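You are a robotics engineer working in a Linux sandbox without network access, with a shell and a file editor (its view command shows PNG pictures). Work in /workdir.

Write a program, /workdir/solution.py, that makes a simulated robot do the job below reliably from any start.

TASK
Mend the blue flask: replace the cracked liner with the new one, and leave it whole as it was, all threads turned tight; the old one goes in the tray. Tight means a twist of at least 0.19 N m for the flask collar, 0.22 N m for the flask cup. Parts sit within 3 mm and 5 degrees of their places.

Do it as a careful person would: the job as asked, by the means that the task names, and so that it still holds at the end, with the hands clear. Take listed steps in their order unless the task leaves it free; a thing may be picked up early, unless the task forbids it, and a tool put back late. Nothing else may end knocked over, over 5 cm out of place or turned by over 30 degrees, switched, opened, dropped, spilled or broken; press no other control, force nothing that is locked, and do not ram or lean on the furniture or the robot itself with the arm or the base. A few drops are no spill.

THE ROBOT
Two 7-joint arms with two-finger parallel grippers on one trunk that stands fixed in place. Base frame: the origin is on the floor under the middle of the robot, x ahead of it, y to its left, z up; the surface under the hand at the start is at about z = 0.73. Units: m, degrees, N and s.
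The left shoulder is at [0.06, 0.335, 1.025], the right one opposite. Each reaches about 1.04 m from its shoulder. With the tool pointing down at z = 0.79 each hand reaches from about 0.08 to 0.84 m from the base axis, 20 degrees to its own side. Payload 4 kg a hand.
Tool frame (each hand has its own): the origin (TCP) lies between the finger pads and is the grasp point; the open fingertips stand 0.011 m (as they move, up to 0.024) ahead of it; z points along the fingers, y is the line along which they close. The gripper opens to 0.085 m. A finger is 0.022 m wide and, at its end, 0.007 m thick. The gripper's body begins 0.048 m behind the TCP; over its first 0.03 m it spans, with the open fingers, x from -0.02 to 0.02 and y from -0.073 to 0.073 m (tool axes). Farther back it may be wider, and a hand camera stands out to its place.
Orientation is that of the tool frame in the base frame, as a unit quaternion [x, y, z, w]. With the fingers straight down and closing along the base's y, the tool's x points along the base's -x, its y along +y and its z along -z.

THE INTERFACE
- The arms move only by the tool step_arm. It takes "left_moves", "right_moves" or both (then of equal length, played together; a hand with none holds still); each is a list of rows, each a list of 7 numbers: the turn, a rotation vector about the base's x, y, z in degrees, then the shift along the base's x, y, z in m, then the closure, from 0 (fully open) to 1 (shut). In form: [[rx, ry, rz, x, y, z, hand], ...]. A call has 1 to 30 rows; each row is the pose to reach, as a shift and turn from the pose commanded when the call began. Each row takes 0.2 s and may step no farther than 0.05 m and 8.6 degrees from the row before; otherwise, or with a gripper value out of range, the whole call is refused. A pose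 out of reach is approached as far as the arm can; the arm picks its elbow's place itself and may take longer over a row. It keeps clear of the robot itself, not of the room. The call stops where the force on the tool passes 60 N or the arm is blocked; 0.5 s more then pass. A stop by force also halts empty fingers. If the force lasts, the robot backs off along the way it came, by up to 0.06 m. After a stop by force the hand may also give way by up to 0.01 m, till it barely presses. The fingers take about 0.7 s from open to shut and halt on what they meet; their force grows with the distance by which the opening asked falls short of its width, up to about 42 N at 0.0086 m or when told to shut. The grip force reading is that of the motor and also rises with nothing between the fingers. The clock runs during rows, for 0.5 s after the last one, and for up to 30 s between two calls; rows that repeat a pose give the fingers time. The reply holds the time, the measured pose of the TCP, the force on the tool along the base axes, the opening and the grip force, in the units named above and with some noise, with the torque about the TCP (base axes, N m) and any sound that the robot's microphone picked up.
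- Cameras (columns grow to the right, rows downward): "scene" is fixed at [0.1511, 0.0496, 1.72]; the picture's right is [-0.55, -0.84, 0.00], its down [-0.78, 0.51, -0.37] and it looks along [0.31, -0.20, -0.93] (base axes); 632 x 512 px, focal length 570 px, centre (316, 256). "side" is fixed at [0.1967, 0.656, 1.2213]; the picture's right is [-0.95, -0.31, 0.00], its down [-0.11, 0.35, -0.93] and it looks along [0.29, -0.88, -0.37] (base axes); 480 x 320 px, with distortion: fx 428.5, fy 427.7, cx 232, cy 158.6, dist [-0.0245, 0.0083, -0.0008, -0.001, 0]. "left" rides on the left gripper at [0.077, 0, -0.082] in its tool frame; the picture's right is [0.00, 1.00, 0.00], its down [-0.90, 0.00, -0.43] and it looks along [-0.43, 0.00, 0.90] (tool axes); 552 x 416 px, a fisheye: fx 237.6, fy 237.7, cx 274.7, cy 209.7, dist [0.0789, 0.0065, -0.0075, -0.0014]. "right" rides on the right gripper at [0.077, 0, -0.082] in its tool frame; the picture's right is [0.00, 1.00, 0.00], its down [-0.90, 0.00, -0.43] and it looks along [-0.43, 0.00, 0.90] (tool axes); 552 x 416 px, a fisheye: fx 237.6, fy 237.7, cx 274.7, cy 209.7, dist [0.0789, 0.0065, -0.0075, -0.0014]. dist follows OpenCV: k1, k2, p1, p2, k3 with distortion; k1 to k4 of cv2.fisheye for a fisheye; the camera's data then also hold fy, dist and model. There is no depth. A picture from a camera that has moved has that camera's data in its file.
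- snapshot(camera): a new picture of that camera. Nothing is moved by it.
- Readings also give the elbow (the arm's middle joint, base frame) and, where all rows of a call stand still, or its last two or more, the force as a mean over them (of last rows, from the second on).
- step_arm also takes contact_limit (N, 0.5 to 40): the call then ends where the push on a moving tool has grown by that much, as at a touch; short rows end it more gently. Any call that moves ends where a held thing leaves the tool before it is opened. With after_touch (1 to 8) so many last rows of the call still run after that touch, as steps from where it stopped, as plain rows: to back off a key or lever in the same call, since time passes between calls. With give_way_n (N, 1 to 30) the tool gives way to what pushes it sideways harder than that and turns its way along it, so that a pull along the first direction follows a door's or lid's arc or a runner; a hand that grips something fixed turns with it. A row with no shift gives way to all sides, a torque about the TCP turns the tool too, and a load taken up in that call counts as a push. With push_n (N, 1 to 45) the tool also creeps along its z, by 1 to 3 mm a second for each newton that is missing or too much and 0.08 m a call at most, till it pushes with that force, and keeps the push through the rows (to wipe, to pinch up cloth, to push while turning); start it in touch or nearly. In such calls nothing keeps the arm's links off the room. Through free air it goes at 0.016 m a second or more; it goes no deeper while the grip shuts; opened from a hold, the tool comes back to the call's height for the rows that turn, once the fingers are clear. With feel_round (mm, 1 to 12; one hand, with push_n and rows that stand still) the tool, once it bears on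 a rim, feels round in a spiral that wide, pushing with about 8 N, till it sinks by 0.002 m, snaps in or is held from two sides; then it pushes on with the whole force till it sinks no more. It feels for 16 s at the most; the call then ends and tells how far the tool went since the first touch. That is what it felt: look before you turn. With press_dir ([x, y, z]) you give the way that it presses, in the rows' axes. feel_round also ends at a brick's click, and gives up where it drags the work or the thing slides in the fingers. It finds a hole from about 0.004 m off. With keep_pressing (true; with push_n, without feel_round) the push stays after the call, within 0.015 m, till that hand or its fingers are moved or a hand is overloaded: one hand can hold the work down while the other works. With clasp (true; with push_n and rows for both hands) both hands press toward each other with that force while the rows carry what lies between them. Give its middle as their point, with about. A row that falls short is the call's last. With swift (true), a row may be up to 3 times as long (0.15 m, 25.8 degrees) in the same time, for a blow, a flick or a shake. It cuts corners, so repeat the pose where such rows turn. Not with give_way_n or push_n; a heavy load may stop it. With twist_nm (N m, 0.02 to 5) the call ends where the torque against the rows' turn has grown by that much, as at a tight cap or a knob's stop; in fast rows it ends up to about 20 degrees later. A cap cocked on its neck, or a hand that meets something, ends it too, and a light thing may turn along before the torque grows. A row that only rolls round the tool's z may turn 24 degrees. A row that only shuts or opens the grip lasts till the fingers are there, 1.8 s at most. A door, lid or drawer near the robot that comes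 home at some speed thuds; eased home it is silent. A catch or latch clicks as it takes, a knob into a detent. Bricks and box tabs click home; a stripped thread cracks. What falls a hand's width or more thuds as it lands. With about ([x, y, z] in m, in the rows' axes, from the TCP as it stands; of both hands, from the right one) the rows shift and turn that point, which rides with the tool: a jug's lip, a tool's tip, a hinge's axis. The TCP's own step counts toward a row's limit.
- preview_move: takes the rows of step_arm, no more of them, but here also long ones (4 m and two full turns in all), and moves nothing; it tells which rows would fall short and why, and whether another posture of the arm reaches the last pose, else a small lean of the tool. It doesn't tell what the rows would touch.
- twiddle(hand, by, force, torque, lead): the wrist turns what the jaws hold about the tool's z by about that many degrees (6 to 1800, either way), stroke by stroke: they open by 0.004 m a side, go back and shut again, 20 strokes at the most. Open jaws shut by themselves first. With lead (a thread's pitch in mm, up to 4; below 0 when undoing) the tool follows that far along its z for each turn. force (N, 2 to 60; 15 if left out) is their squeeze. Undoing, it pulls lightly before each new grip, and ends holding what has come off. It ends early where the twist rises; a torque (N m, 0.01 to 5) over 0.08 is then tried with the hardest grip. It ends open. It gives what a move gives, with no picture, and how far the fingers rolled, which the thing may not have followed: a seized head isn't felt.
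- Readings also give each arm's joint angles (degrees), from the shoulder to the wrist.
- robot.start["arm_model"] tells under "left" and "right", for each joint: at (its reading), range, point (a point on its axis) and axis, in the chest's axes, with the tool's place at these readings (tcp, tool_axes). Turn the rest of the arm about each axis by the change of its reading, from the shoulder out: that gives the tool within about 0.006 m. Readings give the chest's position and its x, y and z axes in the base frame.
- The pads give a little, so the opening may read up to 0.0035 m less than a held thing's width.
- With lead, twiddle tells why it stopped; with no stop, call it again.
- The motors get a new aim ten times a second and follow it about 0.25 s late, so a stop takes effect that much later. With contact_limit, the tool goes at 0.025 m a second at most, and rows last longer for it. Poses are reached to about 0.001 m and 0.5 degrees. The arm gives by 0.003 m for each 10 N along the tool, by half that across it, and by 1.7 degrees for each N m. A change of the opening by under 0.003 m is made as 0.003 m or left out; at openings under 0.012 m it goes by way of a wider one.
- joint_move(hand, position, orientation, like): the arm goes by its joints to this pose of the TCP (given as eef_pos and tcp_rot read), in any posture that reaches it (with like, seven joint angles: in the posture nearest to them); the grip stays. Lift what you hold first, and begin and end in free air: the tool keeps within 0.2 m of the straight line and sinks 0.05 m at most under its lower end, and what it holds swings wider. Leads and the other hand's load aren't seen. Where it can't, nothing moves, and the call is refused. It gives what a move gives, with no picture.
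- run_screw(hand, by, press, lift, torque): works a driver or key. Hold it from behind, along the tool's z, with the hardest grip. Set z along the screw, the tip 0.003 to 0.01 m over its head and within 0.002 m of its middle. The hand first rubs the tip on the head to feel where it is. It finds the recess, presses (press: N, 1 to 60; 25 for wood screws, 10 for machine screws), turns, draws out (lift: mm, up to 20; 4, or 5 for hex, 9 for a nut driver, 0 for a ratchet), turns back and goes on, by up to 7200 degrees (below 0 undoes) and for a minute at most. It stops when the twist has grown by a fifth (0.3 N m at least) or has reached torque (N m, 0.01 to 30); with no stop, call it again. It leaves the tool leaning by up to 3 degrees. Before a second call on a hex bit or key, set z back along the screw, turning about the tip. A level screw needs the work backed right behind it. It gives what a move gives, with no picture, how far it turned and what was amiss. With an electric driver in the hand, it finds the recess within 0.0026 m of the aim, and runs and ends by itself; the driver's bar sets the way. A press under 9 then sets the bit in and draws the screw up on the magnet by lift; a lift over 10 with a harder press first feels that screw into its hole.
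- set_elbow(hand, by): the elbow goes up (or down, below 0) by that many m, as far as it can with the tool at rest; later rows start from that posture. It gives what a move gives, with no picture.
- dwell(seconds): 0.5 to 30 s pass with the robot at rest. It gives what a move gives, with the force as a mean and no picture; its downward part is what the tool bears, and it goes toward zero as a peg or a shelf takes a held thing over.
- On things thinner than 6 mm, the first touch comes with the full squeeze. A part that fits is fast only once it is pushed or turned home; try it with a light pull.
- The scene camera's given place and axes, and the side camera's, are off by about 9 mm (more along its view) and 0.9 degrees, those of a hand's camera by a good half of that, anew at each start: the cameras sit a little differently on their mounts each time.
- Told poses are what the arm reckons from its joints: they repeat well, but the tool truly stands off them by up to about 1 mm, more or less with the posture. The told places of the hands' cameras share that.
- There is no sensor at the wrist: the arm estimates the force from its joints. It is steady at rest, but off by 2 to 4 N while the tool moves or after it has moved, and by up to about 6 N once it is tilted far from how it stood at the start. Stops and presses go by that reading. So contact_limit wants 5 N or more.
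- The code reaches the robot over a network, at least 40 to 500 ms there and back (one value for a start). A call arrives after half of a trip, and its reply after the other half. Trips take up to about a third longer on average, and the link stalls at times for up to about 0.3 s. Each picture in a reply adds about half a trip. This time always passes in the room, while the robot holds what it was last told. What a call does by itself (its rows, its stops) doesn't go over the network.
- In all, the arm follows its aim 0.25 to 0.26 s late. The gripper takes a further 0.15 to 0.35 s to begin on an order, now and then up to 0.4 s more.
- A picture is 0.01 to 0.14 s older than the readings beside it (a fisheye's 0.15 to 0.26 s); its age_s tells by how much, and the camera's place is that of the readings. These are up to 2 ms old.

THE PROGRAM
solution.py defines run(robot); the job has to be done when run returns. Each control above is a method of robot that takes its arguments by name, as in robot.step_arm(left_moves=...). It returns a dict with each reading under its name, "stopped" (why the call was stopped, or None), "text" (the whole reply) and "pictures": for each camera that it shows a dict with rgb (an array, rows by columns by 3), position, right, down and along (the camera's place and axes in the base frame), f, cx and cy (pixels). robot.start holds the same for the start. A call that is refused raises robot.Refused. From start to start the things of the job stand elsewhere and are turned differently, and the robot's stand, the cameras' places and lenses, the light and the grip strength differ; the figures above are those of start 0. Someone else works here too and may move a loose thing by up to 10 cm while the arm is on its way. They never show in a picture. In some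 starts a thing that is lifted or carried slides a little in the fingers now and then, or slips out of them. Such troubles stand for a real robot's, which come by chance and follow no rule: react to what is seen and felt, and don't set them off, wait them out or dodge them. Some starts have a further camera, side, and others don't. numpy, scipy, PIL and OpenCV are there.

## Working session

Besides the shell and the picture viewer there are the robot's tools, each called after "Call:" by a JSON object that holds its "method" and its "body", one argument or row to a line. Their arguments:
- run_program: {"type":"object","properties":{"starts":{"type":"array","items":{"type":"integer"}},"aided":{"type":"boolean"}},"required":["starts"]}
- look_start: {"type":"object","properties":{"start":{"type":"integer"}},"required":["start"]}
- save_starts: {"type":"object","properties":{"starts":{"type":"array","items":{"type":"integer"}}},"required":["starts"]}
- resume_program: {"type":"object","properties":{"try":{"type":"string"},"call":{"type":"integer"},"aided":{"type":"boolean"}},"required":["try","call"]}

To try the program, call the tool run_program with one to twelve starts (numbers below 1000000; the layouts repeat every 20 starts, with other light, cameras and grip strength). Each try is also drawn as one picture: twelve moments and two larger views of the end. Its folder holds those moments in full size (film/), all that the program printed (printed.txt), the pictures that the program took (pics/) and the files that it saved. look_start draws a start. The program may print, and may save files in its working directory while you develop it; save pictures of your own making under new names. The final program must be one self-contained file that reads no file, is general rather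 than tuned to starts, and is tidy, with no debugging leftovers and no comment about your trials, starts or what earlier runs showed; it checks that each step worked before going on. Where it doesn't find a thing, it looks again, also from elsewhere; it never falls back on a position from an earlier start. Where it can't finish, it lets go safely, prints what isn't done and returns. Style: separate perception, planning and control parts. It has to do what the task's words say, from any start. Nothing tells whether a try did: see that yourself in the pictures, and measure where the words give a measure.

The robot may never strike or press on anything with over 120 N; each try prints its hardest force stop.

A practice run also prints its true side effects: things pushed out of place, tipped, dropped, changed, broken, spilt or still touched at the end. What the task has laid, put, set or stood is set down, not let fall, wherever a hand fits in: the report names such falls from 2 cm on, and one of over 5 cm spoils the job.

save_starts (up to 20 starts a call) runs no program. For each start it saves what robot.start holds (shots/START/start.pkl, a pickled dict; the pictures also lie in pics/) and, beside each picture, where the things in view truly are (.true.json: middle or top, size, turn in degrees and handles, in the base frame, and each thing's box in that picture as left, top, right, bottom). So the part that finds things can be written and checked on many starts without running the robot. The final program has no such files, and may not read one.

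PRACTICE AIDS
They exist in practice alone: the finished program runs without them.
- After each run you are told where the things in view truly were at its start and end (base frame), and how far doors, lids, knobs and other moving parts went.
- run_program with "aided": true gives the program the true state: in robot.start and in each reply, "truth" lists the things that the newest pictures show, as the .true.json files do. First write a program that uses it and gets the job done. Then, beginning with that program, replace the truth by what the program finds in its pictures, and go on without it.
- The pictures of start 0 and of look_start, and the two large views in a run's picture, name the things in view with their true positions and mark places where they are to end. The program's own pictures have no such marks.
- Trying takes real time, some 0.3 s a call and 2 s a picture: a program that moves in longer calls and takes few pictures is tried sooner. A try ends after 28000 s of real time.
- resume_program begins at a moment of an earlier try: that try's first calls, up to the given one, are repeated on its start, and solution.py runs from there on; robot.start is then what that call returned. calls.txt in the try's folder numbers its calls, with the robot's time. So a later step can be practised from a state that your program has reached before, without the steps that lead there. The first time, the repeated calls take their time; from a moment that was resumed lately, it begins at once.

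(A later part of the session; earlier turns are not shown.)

```bash
cd /workdir && cat src/a_head.py src/b_view.py
```

```text
"""Mend the blue flask: swap its cracked liner for the new one and screw it together again.

The left hand holds the casing from the side while the right hand works from above.
The file has five parts: known shapes, perception, planning, control and the job itself.
Lengths are in metres and angles in degrees, in the robot's base frame.
"""
from contextlib import suppress
from dataclasses import dataclass, replace
from functools import cached_property, partial
from itertools import chain, combinations, islice

import cv2
import numpy as np
from numpy.lib.stride_tricks import sliding_window_view
from scipy import ndimage
from scipy.spatial.transform import Rotation


def say(*a):
    pass


# ======================================================================================
# Known shapes
# ======================================================================================

TABLE_GUESS = 0.73
UP = np.array([0.0, 0.0, 1.0])
FULL_GAP = 0.085
CAMERA_IN_TOOL = np.array([0.077, 0.0, -0.082])
CAMERA_AXES_IN_TOOL = np.array([[0.0, 1.0, 0.0], [-0.902, 0.0, -0.432], [-0.432, 0.0, 0.902]])


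def wrap(angle):
    return (angle + 180.0) % 360.0 - 180.0


def heading(angle):
    return np.array([np.cos(np.radians(angle)), np.sin(np.radians(angle))])


def rotation(vector):
    return Rotation.from_rotvec(vector, degrees=True).as_matrix()


def at(xy, z):
    return np.array([xy[0], xy[1], z], float)


@dataclass(frozen=True)
class Shape:
    """A round part. Its outline and its circular edges (the top one first) are (radius, height over its foot)."""
    name: str
    outline: tuple
    rings: tuple
    colour: str
    grip_height: float = 0.0    # of the tool's centre over the foot
    width: float = 0.0          # where it is gripped
    seat: float = 0.0           # of its foot over the casing's foot, when it is in place
    pitch: float = 0.0          # of its thread

    @property
    def height(self):
        return self.outline[-1][1]

    @property
    def radius(self):
        return max(radius for radius, _ in self.outline)

    @property
    def thread(self):
        """How far over its place the part rests before it is screwed on."""
        return 0.006 if self.pitch else 0.0

    @property
    def turns(self):
        """The angle from the start of its thread to the end."""
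        return 360 * self.thread / self.pitch

    def radius_at(self, height):
        radii, heights = np.transpose(self.outline)
        return np.interp(height, heights, radii, left=0.0, right=0.0)


def in_millimetres(*pairs):
    return tuple((a / 1000, b / 1000) for a, b in pairs)


CASING = Shape("casing", in_millimetres((32.5, 0), (32.5, 126), (29.5, 126.1), (29.5, 138), (26.3, 138.1), (26.3, 150)),
               in_millimetres((24, 150), (26.3, 150), (32.5, 126), (32.5, 0)), "blue", 0.085, 0.065)
BARREL = replace(CASING, outline=CASING.outline[:2], rings=CASING.rings[2:])    # what the cup leaves in view
NEW_LINER = Shape("new liner",
                  in_millimetres((21, 0), (23, 4), (23, 140), (22, 146), (19.5, 151.5), (16.5, 155), (16.5, 174)),
                  in_millimetres((13.3, 174), (16.5, 174), (16.5, 155)), "dark", 0.180, 0.033, 0.008)
OLD_LINER = replace(NEW_LINER, name="cracked liner")
COLLAR = Shape("collar", in_millimetres((29, 0), (29, 22), (20.3, 31), (20.3, 37.5)),
               in_millimetres((20.3, 37.5), (17.3, 37.5), (29, 22), (29, 0)), "black", 0.026, 0.058, 0.138, 0.003)
STOPPER = Shape("stopper", in_millimetres((12.5, 0), (13, 14.9), (19, 15), (19, 29), (17, 31)),
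                in_millimetres((18.3, 30.3), (19, 15)), "red", 0.0345, 0.038, 0.167)
CUP = Shape("cup", in_millimetres((32.5, 0), (32.5, 38), (28.2, 76.5), (27, 79), (25, 80)),
            in_millimetres((27, 79), (32.5, 0)), "cream", 0.046, 0.065, 0.126, 0.004)
ASSEMBLY = (NEW_LINER, COLLAR, STOPPER, CUP)
PARTS = (OLD_LINER, *ASSEMBLY)
TRAY_SIZE = np.array([0.23, 0.13, 0.03])
TRAY_FLOOR = 0.004


def flask_shape(parts):
    """The casing with these parts in place, as one shape."""
    parts = [CASING, *parts]
    corners = sorted({round(part.seat + height, 5) for part in parts for _, height in part.outline})
    heights = [corners[0]] + [h + d for h in corners[1:-1] for d in (-1e-6, 1e-6)] + [corners[-1] - 1e-6]
    outline = tuple((max(float(part.radius_at(h - part.seat)) for part in parts), h) for h in heights)
    parts.sort(key=lambda part: -part.seat - part.height)
    rings = tuple((radius, part.seat + height) for part in parts for radius, height in part.rings)
    return Shape("flask", outline, rings, parts[0].colour)


def hand_boxes(gap):
    """The fingers and the palm as boxes (low corner, high corner) in the tool frame, at a finger gap."""
    tip = 0.0245 - 0.0135 * (gap / FULL_GAP) ** 3
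    half = gap / 2
    boxes = [((-0.030, -0.040, -0.090), (0.030, 0.040, -0.064))]
    for side in (-1, 1):
        for inner, outer, back, front, width in ((half, half + 0.010, tip - 0.040, tip, 0.011),
                                                 (half + 0.004, half + 0.031, tip - 0.062, tip - 0.040, 0.016),
                                                 (half / 2 + 0.008, half + 0.031, -0.085, tip - 0.055, 0.020)):
            low, high = sorted((side * inner, side * outer))
            boxes.append(((-width, low, back), (width, high, front)))
    return np.array(boxes)


def box_points(box, step):
    """Points on the faces of a box."""
    axes = [np.linspace(low, high, int(np.ceil((high - low) / step)) + 1) for low, high in zip(*box)]
    points = np.stack(np.meshgrid(*axes, indexing="ij"), -1).reshape(-1, 3)
    return points[(np.isclose(points, box[0]) | np.isclose(points, box[1])).any(1)]


# ======================================================================================
# Perception: pictures and the calibration of the hand cameras
# ======================================================================================

def ramp(value, low, high):
    """0 at low and beyond, 1 at high and beyond."""
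    return np.clip((value - low) / (high - low), 0.0, 1.0)


class Camera:
    """What is learnt about a hand camera: how it sits on its mount and how it sees wood."""

    def __init__(self):
        self.mount = np.zeros(6)
        self.wood = np.zeros(2)


class View:
    """One picture of a hand camera, placed in the base frame."""

    def __init__(self, picture, camera, gap):
        self.picture, self.camera, self.gap = picture, camera, gap
        self.told_origin = np.array(picture["position"], float)
        self.told_axes = Rotation.from_matrix([picture[k] for k in ("right", "down", "along")]).as_matrix()
        self.focal = np.array([picture["f"], picture["fy"]])
        self.centre = np.array([picture["cx"], picture["cy"]])
        self.log = cv2.GaussianBlur(np.log(picture["rgb"].astype(np.float32) + 8), (0, 0), 0.7)
        self.place(camera.mount)

    def place(self, mount):
        self.origin = self.told_origin + mount[3:] @ self.told_axes
        self.axes = rotation(mount[:3]).T @ self.told_axes
        self.clear = self.unhidden()

    def trim(self, shift):
        """Corrects the camera's mount so that what this view shows appears moved by a shift."""
        self.camera.mount[3:] += self.told_axes @ shift
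        self.place(self.camera.mount)

    def distort(self, angle):
        return angle * np.polyval([*self.picture["dist"][::-1], 1.0], angle * angle)

    def project(self, points):
        local = (points - self.origin) @ self.axes.T
        spread = np.hypot(local[..., 0], local[..., 1]) + 1e-9
        angle = np.minimum(np.arctan2(spread, local[..., 2]), 1.45)
        return self.centre + self.focal * local[..., :2] * (self.distort(angle) / spread)[..., None]

    def bearings(self, pixels):
        """Unit rays through pixels, in the camera's own axes."""
        flat = (pixels - self.centre) / self.focal
        spread = np.linalg.norm(flat, axis=-1) + 1e-9
        angles = np.linspace(0, 1.4, 600)
        angle = np.interp(spread, self.distort(angles), angles)
        return np.concatenate([flat * (np.sin(angle) / spread)[..., None], np.cos(angle)[..., None]], -1)

    def read(self, image, pixels):
        """Values of an image at pixels of any shape; zero outside it."""
        flat = pixels.reshape(-1, 2).astype(np.float32)
        padded = np.resize(flat, (len(flat) // 1024 + 1, 1024, 2))
        values = cv2.remap(image, padded, None, cv2.INTER_LINEAR)
        return values.reshape(-1, *image.shape[2:])[:len(flat)].reshape(*pixels.shape[:-1], *image.shape[2:])

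    def unhidden(self):
        """1 where the picture shows the room, 0 on the hand's own fingers and outside the lens."""
        mask = np.zeros(self.log.shape[:2], np.uint8)
        cv2.circle(mask, tuple(self.centre.round().astype(int)), 268, 1, -1)
        for box in hand_boxes(self.gap):
            points = (box_points(box, 0.01) - CAMERA_IN_TOOL) @ CAMERA_AXES_IN_TOOL.T
            pixels = self.project(self.told_origin + points @ self.told_axes)
            cv2.fillConvexPoly(mask, cv2.convexHull(pixels.round().astype(np.int32)), 0)
        return cv2.erode(mask, np.ones((5, 5)), borderValue=0).astype(np.float32)

    @cached_property
    def chroma(self):
        """Red against green and green against blue."""
        return -np.diff(cv2.GaussianBlur(self.log, (0, 0), 0.8), axis=2)

    @cached_property
    def tones(self):
        """Brightness and two colour differences, for finding edges."""
        mix = np.array([[0.33, 0.34, 0.33], [1.0, -1.0, 0.0], [0.0, 1.0, -1.0]], np.float32)
        tones = cv2.GaussianBlur(self.picture["rgb"].astype(np.float32) @ mix.T, (0, 0), 0.8)
        return tones * (130 / max(np.percentile(tones[..., 0][self.clear > 0], 80), 30)).astype(np.float32)

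    @cached_property
    def colours(self):
        """How much each pixel looks like each material, from 0 to 1."""
        red, yellow = np.moveaxis(self.chroma - self.camera.wood.astype(np.float32), 2, 0)
        wood = ramp(yellow, -0.28, -0.16) * ramp(yellow, 0.30, 0.20) * ramp(abs(red), 0.17, 0.10)
        light = self.log[..., 1]
        shade = light - np.percentile(light[self.clear > 0], 80)
        pale = ramp(yellow, -0.14, -0.24) * ramp(yellow, -0.85, -0.75) * ramp(abs(red + 0.12), 0.26, 0.18)
        return {"wood": wood,
                "blue": ramp(yellow, -0.62, -0.78) * ramp(red, -0.18, -0.30),
                "red": ramp(red, 0.25, 0.45),
                "cream": pale * ramp(yellow + red, -0.72, -0.58) * ramp(shade, -0.9, -0.5),
                "pale": pale,
                "dull": pale * ramp(shade, 0.25, -0.1),
                "black": ramp(yellow, -0.15, -0.3) * ramp(shade, -0.4, -0.8),
                "dark": ramp(yellow, -0.1, -0.25) * (0.4 + 0.6 * ramp(shade, -0.4, -1.2))}


class Grid:
    """Square cells over the part of the table that the hands can work on."""

    def __init__(self, step, low=(0.12, -0.66), high=(0.92, 0.66)):
        self.step, self.low = step, np.array(low)
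        self.xy = np.stack(np.meshgrid(*[np.arange(a, b, step) for a, b in zip(low, high)], indexing="ij"), -1)

    def points(self, z):
        return np.dstack([self.xy, np.full(self.xy.shape[:2], z)])

    def read(self, image, xy):
        cells = np.moveaxis((np.asarray(xy) - self.low) / self.step, -1, 0)
        values = ndimage.map_coordinates(image, cells.reshape(2, -1), order=1, mode="nearest")
        return values.reshape(cells.shape[1:])


def learn_wood(views):
    """The commonest colour of the table top in the pictures of one camera."""
    points = Grid(0.01, (0.36, -0.3), (0.56, 0.3)).points(TABLE_GUESS)
    samples = []
    for view in views:
        pixels = view.project(points)
        samples.append(view.read(view.chroma, pixels)[view.read(view.clear, pixels) > 0.99])
    samples = np.concatenate(samples)
    return np.median(samples[samples[:, 1] > np.percentile(samples[:, 1], 45)], axis=0)


def grain_map(view, grid, table):
    """The wood grain as seen from straight above, and where it is seen well."""
    points = grid.points(table)
    pixels = view.project(points)
    light = view.read(view.log.mean(2), pixels)
    near = np.linalg.norm(points - view.origin, axis=2) < 1.55 * (view.origin[2] - table)
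    good = ((view.read(view.colours["wood"] * view.clear, pixels) > 0.5) & near).astype(np.float32)
    good = cv2.erode(cv2.medianBlur(good, 5), np.ones((5, 5)))
    mean = cv2.GaussianBlur(light * good, (0, 0), 3.5) / (cv2.GaussianBlur(good, (0, 0), 3.5) + 1e-6)
    return cv2.GaussianBlur(np.clip(light - mean, -0.08, 0.08) * good, (0, 0), 0.7), good


def match_grain(first, second, reach, half=20):
    """Cells of the first grain map, where they lie in the second, and the 2x2 weight of each match."""
    (grain_a, good_a), (grain_b, good_b) = first, second
    shared = cv2.blur(good_a * good_b, (2 * half + 1,) * 2)
    edge, matches = half + reach, []
    for row in range(edge, shared.shape[0] - edge - 1, 3 * half // 2):
        for col in range(edge, shared.shape[1] - edge - 1, 3 * half // 2):
            if shared[row, col] < 0.75:
                continue
            score = cv2.matchTemplate(grain_b[row - edge:row + edge + 1, col - edge:col + edge + 1],
                                      grain_a[row - half:row + half + 1, col - half:col + half + 1],
                                      cv2.TM_CCORR_NORMED)
            i, j = np.unravel_index(score.argmax(), score.shape)
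            if score[i, j] < 0.45 or min(i, j) == 0 or max(i, j) == 2 * reach:
                continue
            s = score[i - 1:i + 2, j - 1:j + 2].astype(float)
            cross = (s[0, 2] + s[2, 0] - s[0, 0] - s[2, 2]) / 4
            curve = np.array([[2 * s[1, 1] - s[0, 1] - s[2, 1], cross], [cross, 2 * s[1, 1] - s[1, 0] - s[1, 2]]])
            if np.linalg.eigvalsh(curve)[0] < 0.01:
                continue
            peak = np.linalg.solve(curve, [(s[2, 1] - s[0, 1]) / 2, (s[1, 2] - s[1, 0]) / 2])
            if abs(peak).max() < 1.5:
                cell = np.array([row, col])
                matches.append((cell, cell + peak + (i - reach, j - reach),
                                np.linalg.cholesky(curve / np.trace(curve) * 2).T))
    return matches


def calibrate(views):
    """Fits the cameras' mounts and the table's height so that the grain agrees between the views.

    Returns the table's height and the number of grain patches that agree within a millimetre.
    """
    cameras = list({id(view.camera): view.camera for view in views}.values())
    owner = np.array([cameras.index(view.camera) for view in views])
    told_origin = np.array([view.told_origin for view in views])
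    told_axes = np.array([view.told_axes for view in views])
    mount_spread = np.array([0.6, 0.6, 0.6, 0.004, 0.004, 0.004])
    pose_spread = np.array([0.04, 0.04, 0.04, 0.0003, 0.0003, 0.0003])
    grid, unknowns = Grid(0.0016), np.zeros(1 + 6 * len(cameras) + 6 * len(views))

    def unpack(x):
        mounts = x[1:1 + 6 * len(cameras)].reshape(-1, 6) * mount_spread
        return TABLE_GUESS + 0.001 * x[0], mounts, mounts[owner] + x[-6 * len(views):].reshape(-1, 6) * pose_spread

    def misfit(x):
        table, _, poses = unpack(x)
        origins = told_origin + np.einsum("ni,nij->nj", poses[:, 3:], told_axes)
        axes = np.einsum("nji,njk->nik", rotation(poses[:, :3]), told_axes)
        rays = np.einsum("mpi,mpij->mpj", bearings, axes[pairs])
        hits = origins[pairs] + rays * ((table - origins[pairs][..., 2]) / rays[..., 2])[..., None]
        return np.einsum("mij,mj->mi", weights, hits[:, 0, :2] - hits[:, 1, :2])

    for reach in (14, 4):
        table = unpack(unknowns)[0]
        maps = [grain_map(view, grid, table) for view in views]
        pairs, bearings, weights = [], [], []
        for pair in combinations(range(len(views)), 2):
            for *cells, weight in match_grain(maps[pair[0]], maps[pair[1]], reach):
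                pairs.append(pair)
                weights.append(weight)
                bearings.append([views[k].bearings(views[k].project(at(grid.low + grid.step * cell, table)))
                                 for k, cell in zip(pair, cells)])
        if len(pairs) < 30:
            return table, 0
        pairs, bearings, weights = np.array(pairs), np.array(bearings), np.array(weights)
        for tolerance in (0.006, 0.002, 0.0008, 0.0005):
            errors = misfit(unknowns)
            trust = 1 / np.sqrt(1 + (errors ** 2).sum(1, keepdims=True) / tolerance ** 2) / (1.5 * tolerance)
            slopes = np.array([((misfit(unknowns + 1e-3 * step) - errors) * trust).ravel() / 1e-3
                               for step in np.eye(len(unknowns))])
            unknowns = unknowns - np.linalg.solve(slopes @ slopes.T + np.eye(len(unknowns)),
                                                  slopes @ (errors * trust).ravel() + unknowns)
        table, mounts, _ = unpack(unknowns)
        for camera, mount in zip(cameras, mounts):
            camera.mount = mount
        for view in views:
            view.place(view.camera.mount)
    say('calib', len(pairs), np.median(np.linalg.norm(misfit(unknowns), axis=1)) * 1000, unknowns[-6 * len(views):].reshape(-1, 6).std(0))
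    return table, int((np.linalg.norm(misfit(unknowns), axis=1) < 0.001).sum())
```

```bash
cd /workdir && cat src/c_find.py
```

```text
# ======================================================================================
# Perception: finding and measuring the round parts
# ======================================================================================

SEEN, SURE = 0.2, 0.35      # qualities of a match


@dataclass
class Pose:
    """Where a round part is: the middle of its foot and the direction of its axis."""
    foot: np.ndarray
    axis: np.ndarray
    quality: float = 0.0

    @property
    def xy(self):
        return self.foot[:2]

    def moved(self, shift, turn, pivot):
        matrix = rotation(turn)
        return Pose(pivot + matrix @ (self.foot - pivot) + shift, matrix @ self.axis)


def contour(shape, pose, eye):
    """The points of a part's silhouette and circular edges that can be seen from eye, with their tangents."""
    toward = eye - pose.foot
    eye_height = toward @ pose.axis
    front = toward - eye_height * pose.axis + 1e-9 * np.cross(pose.axis, (0.6, 0.8, 0.1))
    distance = np.linalg.norm(front)
    frame = np.array([front / distance, np.cross(pose.axis, front / distance), pose.axis])
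    points, tangents = [], []
    for radius, height in shape.rings:
        angle = np.linspace(0, 2 * np.pi, int(radius / 0.0003), endpoint=False)
        points.append(np.column_stack([radius * np.cos(angle), radius * np.sin(angle), 0 * angle + height]))
        tangents.append(np.column_stack([-np.sin(angle), np.cos(angle), 0 * angle]))
    for (r0, h0), (r1, h1) in zip(shape.outline, shape.outline[1:]):
        share = np.arange(0.0015, h1 - h0, 0.003) / (h1 - h0)
        radius, height, slope = r0 + share * (r1 - r0), h0 + share * (h1 - h0), (r1 - r0) / (h1 - h0)
        cos = (radius - slope * (height - eye_height)) / distance
        radius, height, cos = (v[abs(cos) < 0.98] for v in (radius, height, cos))
        for sin in (np.sqrt(1 - cos ** 2), -np.sqrt(1 - cos ** 2)):
            points.append(np.column_stack([radius * cos, radius * sin, height]))
            tangents.append(np.column_stack([slope * cos, slope * sin, 0 * cos + 1]))
    points, tangents = np.concatenate(points), np.concatenate(tangents)
    sight = (distance, 0, eye_height) - points
    sight /= np.linalg.norm(sight, axis=1, keepdims=True)
    along = points[:, None] + sight[:, None] * np.geomspace(0.002, 0.2, 16)[:, None]
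    hidden = (np.hypot(along[..., 0], along[..., 1]) < shape.radius_at(along[..., 2]) - 0.0005).any(1)
    return pose.foot + points[~hidden] @ frame, tangents[~hidden] @ frame


def visible_contour(shape, pose, view):
    """The contour's points that a view shows, with their pixels, their normals there and their weights."""
    points, tangents = contour(shape, pose, view.origin)
    seen = view.read(view.clear, view.project(points)) > 0.5
    points, pixels = points[seen], view.project(points[seen])
    course = view.project(points + 1e-4 * tangents[seen]) - pixels
    length = np.linalg.norm(course, axis=1)
    return points, pixels, course[:, ::-1] * (1, -1) / length[:, None], np.minimum(length / 0.05, 1.0)


def edges_across(view, pixels, normals, reach):
    """How much like an edge the picture is at each half pixel along each normal, from 0 to 1."""
    steps = np.arange(-2 * reach, 2 * reach + 1) / 2
    line = pixels[:, None] + normals[:, None] * steps[:, None]
    aside = normals[:, None, ::-1] * (1, -1)
    tones = sum(view.read(view.tones, line + k * aside) for k in (-1.2, 0, 1.2)) / 3
    slope = np.linalg.norm(np.gradient(tones, 0.5, axis=1), axis=2)
    lengthwise = np.linalg.norm(view.read(view.tones, line + aside) - view.read(view.tones, line - aside), axis=2) / 2
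    strength = slope / (ndimage.maximum_filter1d(slope, 9, axis=1) + lengthwise + 2.5)
    return strength ** 2 * view.read(view.clear, line)


def fit(shape, views, pose, reach, lift=0.0):
    """Shifts an upright part sideways within reach, and up or down within lift, till its contour lies on edges."""
    freedoms = np.diag([reach, reach, lift])[:3 if lift else 2]
    for span, count in ((1.0, 23 if lift else 33), (0.3, 11), (0.12, 9)):
        steps = [np.linspace(-span, span, count)] * len(freedoms)
        trials = np.stack(np.meshgrid(*steps), -1).reshape(-1, len(freedoms))
        scores, total = np.zeros(len(trials)), 1e-9
        for view in views:
            points, pixels, normals, weight = visible_contour(shape, pose, view)
            if len(points) < 20:
                continue
            rates = ((view.project(points + 0.01 * freedoms[:, None]) - pixels) * normals).sum(-1) * 100
            extent = int(min(abs(rates).sum(0).max() * span, 80)) + 4
            blur = np.median(np.linalg.norm(rates, axis=0)) * span / (count - 1) * 2
            edges = ndimage.gaussian_filter1d(edges_across(view, pixels, normals, extent), max(blur, 0.3), axis=1)
            places = np.clip(2 * (trials @ rates + extent), 0, 4 * extent - 1e-3)
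            index, rows = places.astype(int), np.arange(len(points))
            scores += (edges[rows, index] * (1 - places + index) + edges[rows, index + 1] * (places - index)) @ weight
            total += weight.sum()
        best = (scores / total - 0.02 * (trials ** 2).sum(1)).argmax()
        pose = Pose(pose.foot + trials[best] @ freedoms, pose.axis, scores[best] / total)
    return pose


def colour_share(shape, views, pose):
    """How well the top of a part at this pose has the part's colour; 0 where it cannot be seen."""
    inner = shape is COLLAR
    radius, height = (0.0245, 0.0265) if inner else (0.7 * shape.rings[0][0], shape.height)
    across = np.linalg.svd(pose.axis[None])[2][1:]
    points = pose.foot + height * pose.axis + radius * heading(np.arange(0, 360, 15)).T @ across
    votes = np.concatenate([view.read(view.colours[shape.colour], view.project(points))
                            [view.read(view.clear, view.project(points)) > 0.5] for view in views])
    return votes.mean() if len(votes) > 6 else 0.0


def top_likeness(shape, views, grid, foot_height):
    """For each cell, how much the views agree that the round top of an upright part lies over it."""
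    radius, height = shape.rings[0]
    cells = np.arange(-int(0.04 / grid.step), int(0.04 / grid.step) + 1) * grid.step
    spread, angle = np.hypot(cells[:, None], cells), np.arctan2(cells, cells[:, None])
    ring = np.exp(-0.5 * ((spread - radius) / (0.6 * grid.step)) ** 2)
    disc = abs(spread - 0.022) < 0.004 if shape is COLLAR else spread < 0.85 * radius
    total, seen = 0.0, 0.0
    for view in views:
        pixels = view.project(grid.points(foot_height + height))
        clear = view.read(view.clear, pixels)
        down, across = np.gradient(view.read(view.tones, pixels), axis=(0, 1))
        scale = cv2.erode(clear, np.ones((3, 3))) / ((down ** 2 + across ** 2).sum(2) + 25)
        edge = (cv2.filter2D((down ** 2 - across ** 2).sum(2) * scale, -1, ring * np.cos(2 * angle) / ring.sum())
                + cv2.filter2D(2 * (down * across).sum(2) * scale, -1, ring * np.sin(2 * angle) / ring.sum()))
        colour = cv2.filter2D(view.read(view.colours[shape.colour], pixels) * clear, -1, disc / disc.sum())
        total = total + np.maximum(edge, 0) * colour
        seen = seen + cv2.filter2D(clear, -1, disc / disc.sum())
    return total / (seen + 0.15 * len(views))


def judge(shape, views, foot):
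    """The pose of an upright part close to a place; its quality tells how well the views bear it out."""
    pose = fit(shape, views, Pose(foot, UP), 0.005)
    return replace(pose, quality=pose.quality * ramp(colour_share(shape, views, pose), 0.0, 0.7))


def find(shape, views, foot_height, near=None, reach=0.13, allowed=None):
    """The likeliest pose of an upright part, anywhere on the table or near a point; None if it is not seen."""
    grid = Grid(0.002) if near is None else Grid(0.002, near[:2] - reach - 0.04, near[:2] + reach + 0.04)
    likeness = top_likeness(shape, views, grid, foot_height)
    if near is not None:
        likeness *= np.linalg.norm(grid.xy - near[:2], axis=2) < reach
    if allowed is not None:
        likeness *= allowed(grid.xy)
    peaks = (likeness == ndimage.maximum_filter(likeness, 11)) & (likeness > max(0.04, 0.4 * likeness.max()))
    found = [judge(shape, views, at(xy, foot_height)) for xy in grid.xy[peaks][np.argsort(-likeness[peaks])[:4]]]
    say('find', shape.name, [(round(p.quality, 2), p.xy.round(4).tolist()) for p in found[:3]])
    return max((pose for pose in found if pose.quality > SEEN), key=lambda pose: pose.quality, default=None)


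def find_slide(shape, pose, before, now, pivot, hinge):
    """How far a held part has sunk, and turned about the line between the fingers, from one view to another."""
    points, pixels, normals, weight = visible_contour(shape, pose, now)
    pattern, edges = edges_across(before, pixels, normals, 4), edges_across(now, pixels, normals, 44)
    pattern = (pattern - pattern.mean(1, keepdims=True)) * weight[:, None]
    match = np.einsum("ik,isk->is", pattern, sliding_window_view(edges, pattern.shape[1], axis=1))
    sinks, turns = np.arange(-0.002, 0.0201, 0.0005), np.arange(-20, 20.1, 0.5)
    turned = pivot + (points - pivot) @ rotation(turns[:, None] * hinge).transpose(0, 2, 1)
    offsets = ((now.project(turned - sinks[:, None, None, None] * UP) - pixels) * normals).sum(-1)
    scores = match[np.arange(len(points)), np.clip(2 * offsets + 80.5, 0, 160).astype(int)].sum(-1)
    sink, turn = np.unravel_index(scores.argmax(), scores.shape)
    say('slide', shape.name, round(sinks[sink] * 1000, 1), turns[turn], round(match[:, 80].sum() / scores.max(), 2))
    return (sinks[sink], turns[turn]) if scores.max() > 2 * match[:, 80].sum() else (0.0, 0.0)


def track(shape, views, known, allowed):
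    """A part's pose near its known one; None if the views do not show it."""
    pose = judge(shape, views, known.foot)
    if pose.quality > SURE:
        return pose
    other = find(shape, views, known.foot[2], known.xy, allowed=allowed)
    if other and other.quality > max(SURE, 1.5 * pose.quality):
        return other
    return pose if pose.quality > SEEN else None


# ======================================================================================
# Perception: the tray and the rest of the table
# ======================================================================================

@dataclass
class Tray:
    xy: np.ndarray
    yaw: float

    def outside(self, xy):
        """How far points lie outside the rim, seen from above; below zero inside."""
        offset = np.asarray(xy) - self.xy
        beyond = abs(np.stack([offset @ heading(self.yaw), offset @ heading(self.yaw + 90)], -1)) - TRAY_SIZE[:2] / 2
        return np.linalg.norm(np.maximum(beyond, 0), axis=-1) + np.minimum(beyond.max(-1), 0)


def tally(views, grid, height, colour):
    """Per cell at a height: the summed share of a colour over the views, and how many views see it."""
    votes, seen = 0.0, 0.0
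    for view in views:
        pixels = view.project(grid.points(height))
        clear = view.read(view.clear, pixels)
        votes, seen = votes + view.read(view.colours[colour], pixels) * clear, seen + clear
    return votes, seen


def find_tray(views, table, known=None):
    """The dull rectangle of the tray's size with wood round it; known if nothing fits clearly better."""
    grid = Grid(0.004) if known is None else Grid(0.004, known.xy - 0.28, known.xy + 0.28)
    wood, seen = tally(views, grid, table + 0.7 * TRAY_SIZE[2], "wood")
    dull = tally(views, grid, table + 0.7 * TRAY_SIZE[2], "dull")[0]
    patch = Grid(grid.step, (-0.16, -0.16), (0.161, 0.161)).xy
    best, tray, to_beat = 0.0, None, 0.35 if known is None else 0.6
    for yaw in np.arange(0, 180, 3):
        outside = Tray(np.zeros(2), yaw).outside(patch)
        score = 1.0
        for votes, zone in ((dull, outside < -0.004), (wood, abs(outside - 0.014) < 0.009)):
            kernel = (zone / zone.sum()).astype(np.float32)
            share, covered = (cv2.filter2D(v, -1, kernel, borderType=cv2.BORDER_CONSTANT)
                              for v in (votes / (seen + 0.01), seen / (seen + 0.01)))
            score = score * share / np.maximum(covered, 0.6)
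        if known is not None:
            distance = np.linalg.norm(grid.xy - known.xy, axis=2)
            score *= distance < 0.13
            if abs(wrap(2 * (yaw - known.yaw))) < 10:
                to_beat = max(to_beat, 1.25 * score[distance < 0.008].max())
        if score.max() > best:
            best, tray = score.max(), Tray(grid.xy[score > 0.99 * score.max()].mean(0), yaw)
    say('tray', round(best, 2), round(to_beat, 2), tray)
    return tray if best > to_beat else known


class Surroundings:
    """The bare table and whatever else stands on it, leaving out the things of the job."""

    def __init__(self, views, table, tray, spots):
        self.grid, self.table = Grid(0.01), table
        votes, seen = tally(views, self.grid, table, "wood")
        bare = votes > np.clip(0.3 * seen, 0.6, 1.8)
        on_table = np.maximum.accumulate(bare, axis=0)
        bare |= on_table & (tray.outside(self.grid.xy) < 0.025)
        for xy in spots:
            bare |= on_table & (np.linalg.norm(self.grid.xy - xy, axis=2) < 0.055)
        self.bare_reach = (ndimage.distance_transform_edt(np.pad(bare, 1))[1:-1, 1:-1] - 0.5) * self.grid.step

        clutter = ~bare & (seen > 0.5) & (on_table | ~bare.any(0))
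        pale = ndimage.uniform_filter(tally(views, self.grid, table, "pale")[0] / (seen + 0.01), 9) > 0.3
        boards = ndimage.binary_opening(clutter & pale, np.ones((6, 6)))
        heights = np.where(clutter, 0.015, -1.0)
        for row in range(1, len(heights)):
            heights[row] = np.where(boards[row], np.clip(heights[row - 1], 0, 0.27) + 0.016, heights[row])
        free = np.arange(0, 0.45, self.grid.step) > heights[..., None]
        self.distances = (ndimage.distance_transform_edt(free) - 0.5) * self.grid.step

    def bare_radius(self, xy):
        """Radius of the bare wood round points."""
        return self.grid.read(self.bare_reach, xy)

    def distance(self, points):
        cells = (points - at(self.grid.low, self.table)) / self.grid.step
        values = ndimage.map_coordinates(self.distances, cells.reshape(-1, 3).T, order=1, mode="nearest")
        return values.reshape(points.shape[:-1])
```

```bash
cd /workdir && cat src/d_plan.py
```

```text
# ======================================================================================
# Planning
# ======================================================================================

TRAVEL_HEIGHT = 0.27        # of an empty hand over the table
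HEADROOM = 0.025            # of a carried part over the flask
LOW_CARRY = 0.015           # of a liner that is only shifted on the table
FLASK_LIFTS = (0.015, 0.05)
HOLD_AZIMUTHS, BEST_AZIMUTH = range(-105, -44, 10), -75
STANDOFF = 0.125            # of the holding hand from the flask's axis, before it closes in
WORK_REACH = 0.61           # of the flask from the right shoulder
WRIST_BACK = 0.3095         # from the tool's centre


@dataclass(frozen=True)
class Arm:
    """Reach and orientations of one arm; side is 1 for the left and -1 for the right."""
    side: int

    @property
    def shoulder(self):
        return np.array([0.06, 0.335 * self.side, 1.025])

    def spread(self, xy):
        return np.linalg.norm(np.asarray(xy)[..., :2] - self.shoulder[:2], axis=-1)

    def bearing(self, xy):
        return np.degrees(np.arctan2(xy[1] - self.shoulder[1], xy[0] - self.shoulder[0]))

    def down(self, xy, roll, lean=0.0):
        """Fingers down; at roll 0 the wrist is in the middle of its range and a lean points the fingers outward."""
        return rotation((self.bearing(xy) + roll) * UP) @ np.diag([1.0, -1.0, -1.0]) @ rotation([0, lean, 0])

    def roll(self, xy, orientation):
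        return wrap(np.degrees(np.arctan2(orientation[0, 1], -orientation[1, 1])) - self.bearing(xy))

    def elbow_and_wrist(self, position, orientation):
        """With the elbow at its highest; None where the pose is out of easy reach."""
        upper, fore = 0.4208, 0.3143
        wrist = position - WRIST_BACK * orientation[:, 2]
        distance = np.linalg.norm(wrist - self.shoulder)
        if not 0.27 < distance < 0.716:
            return None
        line = (wrist - self.shoulder) / distance
        along = (upper ** 2 - fore ** 2 + distance ** 2) / (2 * distance)
        lift = (UP - line * line[2]) / np.sqrt(1 - line[2] ** 2)
        elbow = self.shoulder + along * line + np.sqrt(upper ** 2 - along ** 2) * lift
        return (elbow, wrist) if (wrist - elbow) @ orientation[:, 2] / fore > np.cos(np.radians(110)) else None

    def reaches(self, position, orientation):
        return self.elbow_and_wrist(position, orientation) is not None

    def upright_joints(self, xy, roll):
        return [-self.side * self.bearing(xy), 20, 0, 75, 0, 90, -self.side * roll]

    def rest_pose(self):
        position = np.array([0.40, 0.02 + 0.28 * self.side, 1.10])
        return position, self.down(position, 0)

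    def survey_poses(self, attempt):
        """Poses from which the table is seen from many sides, heights and slants, other ones at each attempt."""
        aside = 0.025 * heading(135 * attempt) * (attempt > 0)
        for x, y, z, roll, lean in ((0.42, 0.17, 1.08, 60, (-18, -10)), (0.53, 0.16, 1.12, -25, (0, 0)),
                                    (0.52, 0.20, 1.05, -20, (-24, 0)), (0.46, 0.15, 1.06, -110, (0, 0)),
                                    (0.42, 0.20, 1.08, -40, (0, -24))):
            position = at(aside + (x, 0.04 + self.side * y), z)
            slant = rotation([self.side * lean[0], lean[1], 0])
            yield position, slant @ self.down(position, -self.side * roll)


LEFT, RIGHT = Arm(1), Arm(-1)


def sideways(azimuth):
    """Fingers nearly level and pointing along an azimuth, with the camera on top."""
    return rotation(azimuth * UP) @ rotation([0, 3, 0]) @ np.array([[0.0, 0, 1], [0, -1, 0], [1, 0, 0]])


SIDEWAYS_REST = np.array([0.42, 0.22, 1.10]), sideways(-80)
SIDEWAYS_JOINTS = [0, 50, 0, 110, 90, -90, 0]


def hand_balls(position, orientation, gap):
    """Gripper, camera and wrist as balls (x, y, z, radius) in the base frame."""
    balls = [(0, 0, -0.09, 0.04), (-0.033, 0, -0.092, 0.022), (0.077, 0, -0.107, 0.025)]
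    balls += [(0, 0, -back, 0.047) for back in (0.15, 0.20, 0.25)]
    for side in (-1, 1):
        balls += [(0.006, side * (gap / 2 + 0.005), 0.014, 0.007), (-0.006, side * (gap / 2 + 0.005), 0.014, 0.007),
                  (0, side * (gap / 2 + 0.006), -0.008, 0.012), (0, side * (gap / 2 + 0.014), -0.038, 0.019),
                  (0, side * 0.035, -0.065, 0.024), (0.03, side * 0.025, -0.152, 0.032), (0, side * 0.04, -0.31, 0.05)]
    balls = np.array(balls)
    return np.column_stack([position + balls[:, :3] @ orientation.T, balls[:, 3]])


def open_gap(shape):
    return min(shape.width + 0.024, FULL_GAP)


def grip_position(shape, foot, orientation):
    """Where the tool's centre goes to grip an upright part; a leaning hand pivots about the fingertips."""
    slant = np.hypot(*orientation[:2, 2])
    return foot + (shape.grip_height - 0.0155 + 0.005 * slant) * UP - 0.0155 * orientation[:, 2]


def beyond(first, second):
    """Signed distance from a solid, given how far a point lies beyond it in two directions at right angles."""
    return np.hypot(np.maximum(first, 0), np.maximum(second, 0)) + np.minimum(np.maximum(first, second), 0)


@dataclass
class Hold:
    """How the left hand holds the flask: from which side, where, and how high it carries it there."""
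    azimuth: float
    spot: np.ndarray
    lift: float


@dataclass
class Scene:
    """What is known of the table: the flask, the parts that stand loose, the tray and the left hand's hold.

    barred holds (arm, place) for each place that an arm has failed to get to.
    """
    surroundings: Surroundings
    table: float
    tray: Tray
    flask: Pose
    fitted: list
    loose: dict
    hold: Hold = None
    barred: tuple = ()

    @property
    def over_flask(self):
        return self.table + flask_shape(self.fitted).height + HEADROOM

    def clearing_height(self, part):
        """Of a part that is only moved out of the way: the brittle liner is kept close to the table."""
        return self.table + LOW_CARRY if part is NEW_LINER else self.over_flask

    def without(self, part):
        return replace(self, loose={other: pose for other, pose in self.loose.items() if other != part})

    def having(self, part, xy):
        return replace(self, loose={**self.loose, part: Pose(self.ground(xy), UP)})

    def held(self, hold):
        return replace(self, hold=hold, flask=Pose(self.ground(hold.spot), UP))

    def in_tray(self, xy):
        return self.tray.outside(xy[:2]) < 0

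    def bars(self, arm, xy):
        return any(other is arm and np.linalg.norm(place[:2] - xy[:2]) < 0.04 for other, place in self.barred)

    def ground(self, xy):
        return at(xy, self.table + TRAY_FLOOR * self.in_tray(xy))

    def vacant(self, part, xy):
        """Whether a loose part could stand at these points, which nothing else is known to take up."""
        others = [(CASING, self.flask), *self.without(part).loose.items()]
        free = np.all([np.linalg.norm(xy - pose.xy, axis=-1) > part.radius + other.radius - 0.008
                       for other, pose in others], axis=0)
        return free & (self.tray.outside(xy) > 0) if part is NEW_LINER else free

    def hold_pose(self, xy, azimuth, back=0.0):
        return at(xy - back * heading(azimuth), self.table + CASING.grip_height), sideways(azimuth)

    def approach(self, xy, azimuth):
        """The balls that the left hand sweeps as it closes in on a place."""
        return np.vstack([hand_balls(*self.hold_pose(xy, azimuth, back), FULL_GAP)
                          for back in np.linspace(0, STANDOFF, 4)])

    def clearance(self, balls, flask=True):
        """The least distance of each set of balls from the things on the table."""
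        points = balls[..., :3]
        from_rim = abs(self.tray.outside(points[..., :2]) + 0.003) - 0.003
        distance = np.minimum(self.surroundings.distance(points),
                              beyond(from_rim, points[..., 2] - self.table - TRAY_SIZE[2]))
        posts = [(pose.xy, part.radius, pose.foot[2] + part.height) for part, pose in self.loose.items()]
        if flask:
            posts += [(self.flask.xy, part.radius, self.table + part.seat + part.height)
                      for part in (CASING, *self.fitted)]
        if self.hold:
            holder = hand_balls(*self.hold_pose(self.flask.xy, self.hold.azimuth), CASING.width)
            posts += [(ball[:2], ball[3], ball[2] + ball[3]) for ball in holder]
        for xy, radius, top in posts:
            distance = np.minimum(distance, beyond(np.linalg.norm(points[..., :2] - xy, axis=-1) - radius,
                                                   points[..., 2] - top))
        return (distance - balls[..., 3]).min(-1)

    def beside_holder(self, balls):
        """The least distance of each set of balls from the arm that holds the flask, seen from above."""
        if not self.hold:
            return np.inf
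        arm = np.linspace(LEFT.shoulder[:2], self.flask.xy - WRIST_BACK * heading(self.hold.azimuth), 8)
        return (np.linalg.norm(balls[..., None, :2] - arm, axis=-1).min(-1) - balls[..., 3]).min(-1) - 0.055


def read_scene(views, table, fitted, loose):
    """The scene that the views show, given what was last on the flask and on the table; None if it is not seen."""
    missing = [part for part in PARTS if part not in fitted and part not in loose]
    options = [(fitted, fitted)] + [(fitted + [part], fitted + [replace(part, seat=part.seat + part.thread)])
                                    for part in missing if part.seat == ASSEMBLY[min(len(fitted), 3)].seat]
    flasks = [(find(flask_shape(shown), views, table), parts) for parts, shown in options]
    flask, fitted = max(flasks, key=lambda found: found[0].quality if found[0] else 0.0)
    tray = find_tray(views, table)
    if flask is None or tray is None:
        return None
    scene = Scene(None, table, tray, flask, list(fitted), {})
    for part, known in loose.items():
        pose = judge(part, views, known.foot)
        if pose.quality > SEEN:
            scene = scene.having(part, pose.xy)
    for part in PARTS:
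        if part not in scene.fitted and part not in scene.loose:
            pose = find(part, views, table, allowed=partial(scene.vacant, part))
            scene = scene.having(part, pose.xy) if pose else scene
    spots = [pose.xy for pose in (flask, *scene.loose.values())]
    return replace(scene, surroundings=Surroundings(views, table, tray, spots))


def best_grip(scene, arm, part, foot, lean, margin=0.006):
    """The freest orientation for gripping or releasing a part that stands at foot, with its cost; None if none."""
    scene, choices = scene.without(part), []
    highest = scene.table + max(TRAVEL_HEIGHT, CASING.height + HEADROOM + part.grip_height)
    for roll in range(-120, 121, 15):
        orientation = arm.down(foot, roll, lean)
        position = grip_position(part, foot, orientation)
        if arm.reaches(position, orientation) and arm.reaches(at(position, highest), orientation):
            choices.append((roll, orientation, hand_balls(position, orientation, open_gap(part))))
    if not choices or scene.bars(arm, foot):
        return None
    balls = np.array([balls for _, _, balls in choices])
    room = np.minimum(scene.clearance(balls), scene.beside_holder(balls))
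    costs = 10 * np.maximum(0.025 - room, 0) + [0.0003 * abs(roll) for roll, _, _ in choices]
    best = np.where(room > margin, costs, np.inf).argmin()
    return (costs[best], choices[best][1]) if room[best] > margin else None


def plan_grip(scene, arm, part, foot):
    """Cost, orientation and lean for picking a part up, with the hand as upright as it can be; None if it can't."""
    for lean in (0, 12, 24, -12, -24, 36):
        grip = best_grip(scene, arm, part, foot, lean)
        if grip:
            return grip[0] + 0.01 * abs(lean), grip[1], lean
    return None


def plan_route(scene, arm, part, start, goal, height):
    """Waypoints and the lowest foot height, from height on, at which a held part gets from start to goal."""
    scene, ring = scene.without(part), heading(np.arange(0, 360, 30)).T
    levels = ((0, 0), (0, part.radius), (part.grip_height - 0.024, part.width / 2 + 0.012),
              (part.grip_height + 0.025, part.width / 2 + 0.035), (part.grip_height + 0.08, 0.10))
    body = np.concatenate([np.column_stack([radius * ring, np.full((len(ring), 2), (z, 0))]) for z, radius in levels])
    vias = (start + goal) / 2 + Grid(0.04, (-0.2, -0.2), (0.21, 0.21)).xy.reshape(-1, 2)
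    vias = vias[(arm.spread(vias) > 0.3) & (arm.spread(vias) < max(arm.spread(start), arm.spread(goal), 0.58))]
    vias = vias[np.argsort(np.linalg.norm(vias - start, axis=1) + np.linalg.norm(vias - goal, axis=1))]

    def room(a, b, z):
        line = np.linspace(a, b, int(np.linalg.norm(b - a) / 0.012) + 2)
        if z < scene.table + 0.025 and scene.surroundings.bare_radius(line).min() < 0.01:
            return -1.0
        return scene.clearance(body + np.column_stack([line, np.full((len(line), 2), (z, 0))])[:, None]).min()

    for z in height + np.array([0.0, 0.02, 0.04]):
        needed = min(0.012, room(start, start, z) - 0.002, room(goal, goal, z) - 0.002)
        if needed < -0.012:
            continue
        if room(start, goal, z) > needed:
            return [goal], z
        for via in vias:
            if room(start, via, z) > needed and room(via, goal, z) > needed:
                return [via, goal], z
    return None


def spots_for(scene, part, near):
    """Places on bare wood where the right hand can stand a part and fetch it again, with costs, best first."""
    scene = scene.without(part)
    xy = scene.surroundings.grid.xy[::2, ::2].reshape(-1, 2)
    spread, bare, from_tray = RIGHT.spread(xy), scene.surroundings.bare_radius(xy), scene.tray.outside(xy)
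    usable = (bare > part.radius + 0.015) & (from_tray > part.radius + 0.015) & (spread > 0.3) & (spread < 0.64)
    usable &= xy[:, 1] > -0.34
    cost = (np.linalg.norm(xy - near, axis=1) + 4 * np.maximum(0.075 - bare, 0) + 3 * np.maximum(0.06 - from_tray, 0)
            + 2 * np.maximum(abs(spread - 0.46) - 0.10, 0) + 2 * np.maximum(-0.25 - xy[:, 1], 0))
    others = [(scene.flask.xy, 0.14)] + [(pose.xy, 0.13 if max(other.height, part.height) > 0.1 else 0.10)
                                         for other, pose in scene.loose.items()]
    for place, berth in others:
        distance = np.linalg.norm(xy - place, axis=1)
        usable &= distance > berth - 0.03
        cost += 6 * np.maximum(berth - distance, 0)
    if scene.hold:
        for ball in scene.approach(scene.flask.xy, scene.hold.azimuth):
            usable &= beyond(np.linalg.norm(xy - ball[:2], axis=1) - part.radius,
                             ball[2] - scene.table - part.height) > ball[3] + 0.01
    for index in np.flatnonzero(usable)[np.argsort(cost[usable])]:
        grip = best_grip(scene, RIGHT, part, at(xy[index], scene.table), 0, margin=0.012)
        if grip:
            yield cost[index] + grip[0], xy[index]


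def spots_in_tray(scene):
    """Places on the tray's middle line where the right hand can stand the old liner, from the centre out."""
    for along in (0, 0.02, -0.02, 0.04, -0.04, 0.06, -0.06):
        xy = scene.tray.xy + along * heading(scene.tray.yaw)
        if best_grip(scene, RIGHT, OLD_LINER, scene.ground(xy), 0, margin=0.015):
            yield xy


def plan_set_down(scene, arm, load, wish):
    """Foot and hand orientation for standing a held part: as wished, in the tray if it belongs there, or nearby."""
    places = chain([] if wish is None else [wish], spots_in_tray(scene) if load.part is OLD_LINER else [],
                   (xy for _, xy in spots_for(scene, load.part, scene.flask.xy)))
    for xy in places:
        grip = best_grip(scene, arm, load.part, scene.ground(xy), load.lean)
        if grip:
            return scene.ground(xy), grip[1]
    return None


def side_is_free(scene, xy, azimuth, margin):
    """Whether the left hand can come down beside a place and close in on it from an azimuth."""
    position, orientation = scene.hold_pose(xy, azimuth, STANDOFF)
    stations = (at(position, scene.table + TRAVEL_HEIGHT), position, scene.hold_pose(xy, azimuth)[0])
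    return (all(LEFT.reaches(station, orientation) for station in stations) and not scene.bars(LEFT, position)
            and scene.clearance(scene.approach(xy, azimuth), flask=False) > margin)


def way_is_free(scene, hold, margin):
    """Whether the left hand can carry the flask straight to the hold's spot."""
    rim = np.column_stack([CASING.radius * heading(np.arange(0, 360, 30)).T, np.zeros((12, 2))])
    carried = [np.vstack([hand_balls(*scene.hold_pose(xy, hold.azimuth), FULL_GAP), rim + (*xy, scene.table, 0),
                          rim + (*xy, scene.table + 0.1, 0)]) + (0, 0, hold.lift, 0)
               for xy in np.linspace(scene.flask.xy, hold.spot, 20)]
    room = replace(scene, hold=None).clearance(np.array(carried), flask=False)
    return room.min() > min(margin, 0.01, room[0] - 0.002, room[-1] - 0.002)


def hold_fits(scene, hold, margin):
    """Whether the left hand can take the flask and bring it to the work spot, and the right hand turn above it."""
    if not all(side_is_free(scene, xy, hold.azimuth, margin) for xy in (scene.flask.xy, hold.spot)):
        return False
    if scene.bars(RIGHT, hold.spot):
        return False
    above = at(hold.spot, scene.table + COLLAR.seat + COLLAR.grip_height)
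    turning = np.vstack([hand_balls(above, RIGHT.down(above, roll), FULL_GAP) for roll in range(-120, 121, 30)])
    return scene.clearance(turning, flask=False) > margin and (not hold.lift or way_is_free(scene, hold, margin))


def possible_holds(scene, margin):
    """Ways to hold the flask at the few nearest spots that suit both hands."""
    start = scene.flask.xy
    xy = scene.surroundings.grid.xy[::2, ::2].reshape(-1, 2)
    xy = xy[(abs(RIGHT.spread(xy) - 0.48) < WORK_REACH - 0.50) & (scene.surroundings.bare_radius(xy) > 0.06)
            & (scene.tray.outside(xy) > 0.045) & (np.linalg.norm(xy - start, axis=1) > 0.02)]
    spots = list(xy[np.argsort(np.linalg.norm(xy - start, axis=1))])
    if 0.33 < RIGHT.spread(start) < WORK_REACH:
        spots.insert(0, start)
    azimuths = [azimuth for azimuth in HOLD_AZIMUTHS if side_is_free(scene, start, azimuth, margin)]
    taken = []
    for spot in spots[:120]:
        if len(taken) == 3 or any(np.linalg.norm(spot - other) < 0.06 for other in taken):
            continue
        holds = []
        for azimuth in azimuths:
            ways = (Hold(azimuth, spot, lift) for lift in ((0.0,) if spot is start else FLASK_LIFTS))
            holds += [next((hold for hold in ways if hold_fits(scene, hold, margin)), None)]
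        if any(holds):
            taken.append(spot)
            yield from filter(None, holds)


def plan_clearing(scene, hold, part, margin):
    """Cost, arm and place for getting a part out of the hold's way and into the right hand's reach."""
    foot, working = scene.loose[part].foot, scene.held(hold)

    def harmless(xy):
        return hold_fits(replace(scene, loose={}).having(part, xy), hold, margin + 0.005)

    grip = plan_grip(working, RIGHT, part, foot)
    if grip and RIGHT.spread(foot) < 0.68 and harmless(foot):
        return grip[0], None, foot[:2]
    grips = {arm: plan_grip(scene, arm, part, foot) for arm in (LEFT, RIGHT)}
    arms = sorted((arm for arm in grips if grips[arm]), key=lambda arm: grips[arm][0])
    for cost, xy in islice(spots_for(working, part, (foot[:2] + hold.spot) / 2), 60):
        if np.linalg.norm(xy - scene.flask.xy) < 0.11 or not harmless(xy):
            continue
        for arm in arms:
            if best_grip(scene, arm, part, scene.ground(xy), grips[arm][2]):
                route = plan_route(scene, arm, part, foot[:2], xy, scene.clearing_height(part))
                if route:
                    return 0.1 + cost + grips[arm][0] + 5 * (route[1] - scene.table), arm, xy
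    return None


def plan_around(scene, hold, margin):
    """The cost of working with a hold, and the moves (part, arm, place) that must come first; None if it won't do."""
    cost, moves = 0.002 * abs(hold.azimuth - BEST_AZIMUTH), []
    if hold.lift:
        cost += 0.25 + 2 * hold.lift + np.linalg.norm(hold.spot - scene.flask.xy)
    for part in (part for part in ASSEMBLY if part in scene.loose):
        clearing = plan_clearing(scene, hold, part, margin)
        if clearing is None:
            return None
        price, arm, place = clearing
        cost, scene = cost + price, scene.having(part, place)
        moves += [(part, arm, place)] if arm else []
    if OLD_LINER in scene.fitted:
        working = scene.held(hold)
        cost += 0.5 * (next(spots_in_tray(working), None) is None)
        for part in scene.fitted[:0:-1]:
            price, place = next(spots_for(working, part, hold.spot), (2.0, hold.spot))
            cost, working = cost + 0.5 * price, working.having(part, place)
    return cost, moves


def plan_work(scene):
    """The cheapest hold with the moves that must come first; None if there is none."""
    fixed = replace(scene, loose={part: pose for part, pose in scene.loose.items() if part not in ASSEMBLY})
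    for margin in (0.012, 0.004):
        plans = [(hold, plan_around(scene, hold, margin)) for hold in possible_holds(fixed, margin)]
        plans = [(plan[0], hold, plan[1]) for hold, plan in plans if plan]
        if plans:
            say('plan', margin, len(plans), min(plan[0] for plan in plans))
            return min(plans, key=lambda plan: plan[0])[1:]
    return None


def plan_return(scene, home):
    """How the flask can be brought back to a place, at best as it is held now; None if no way is free."""
    released = replace(scene, hold=None)
    azimuths = [azimuth for azimuth in sorted(HOLD_AZIMUTHS, key=lambda azimuth: abs(azimuth - BEST_AZIMUTH))
                if all(side_is_free(released, xy, azimuth, 0.004) for xy in (home, scene.flask.xy))]
    if scene.hold and side_is_free(released, home, scene.hold.azimuth, 0.0):
        azimuths.insert(0, scene.hold.azimuth)
    say('azimuths', azimuths)
    ways = (Hold(azimuth, home, lift) for azimuth in azimuths for lift in FLASK_LIFTS)
    return next((way for way in ways if way_is_free(scene, way, 0.004)), None)
```

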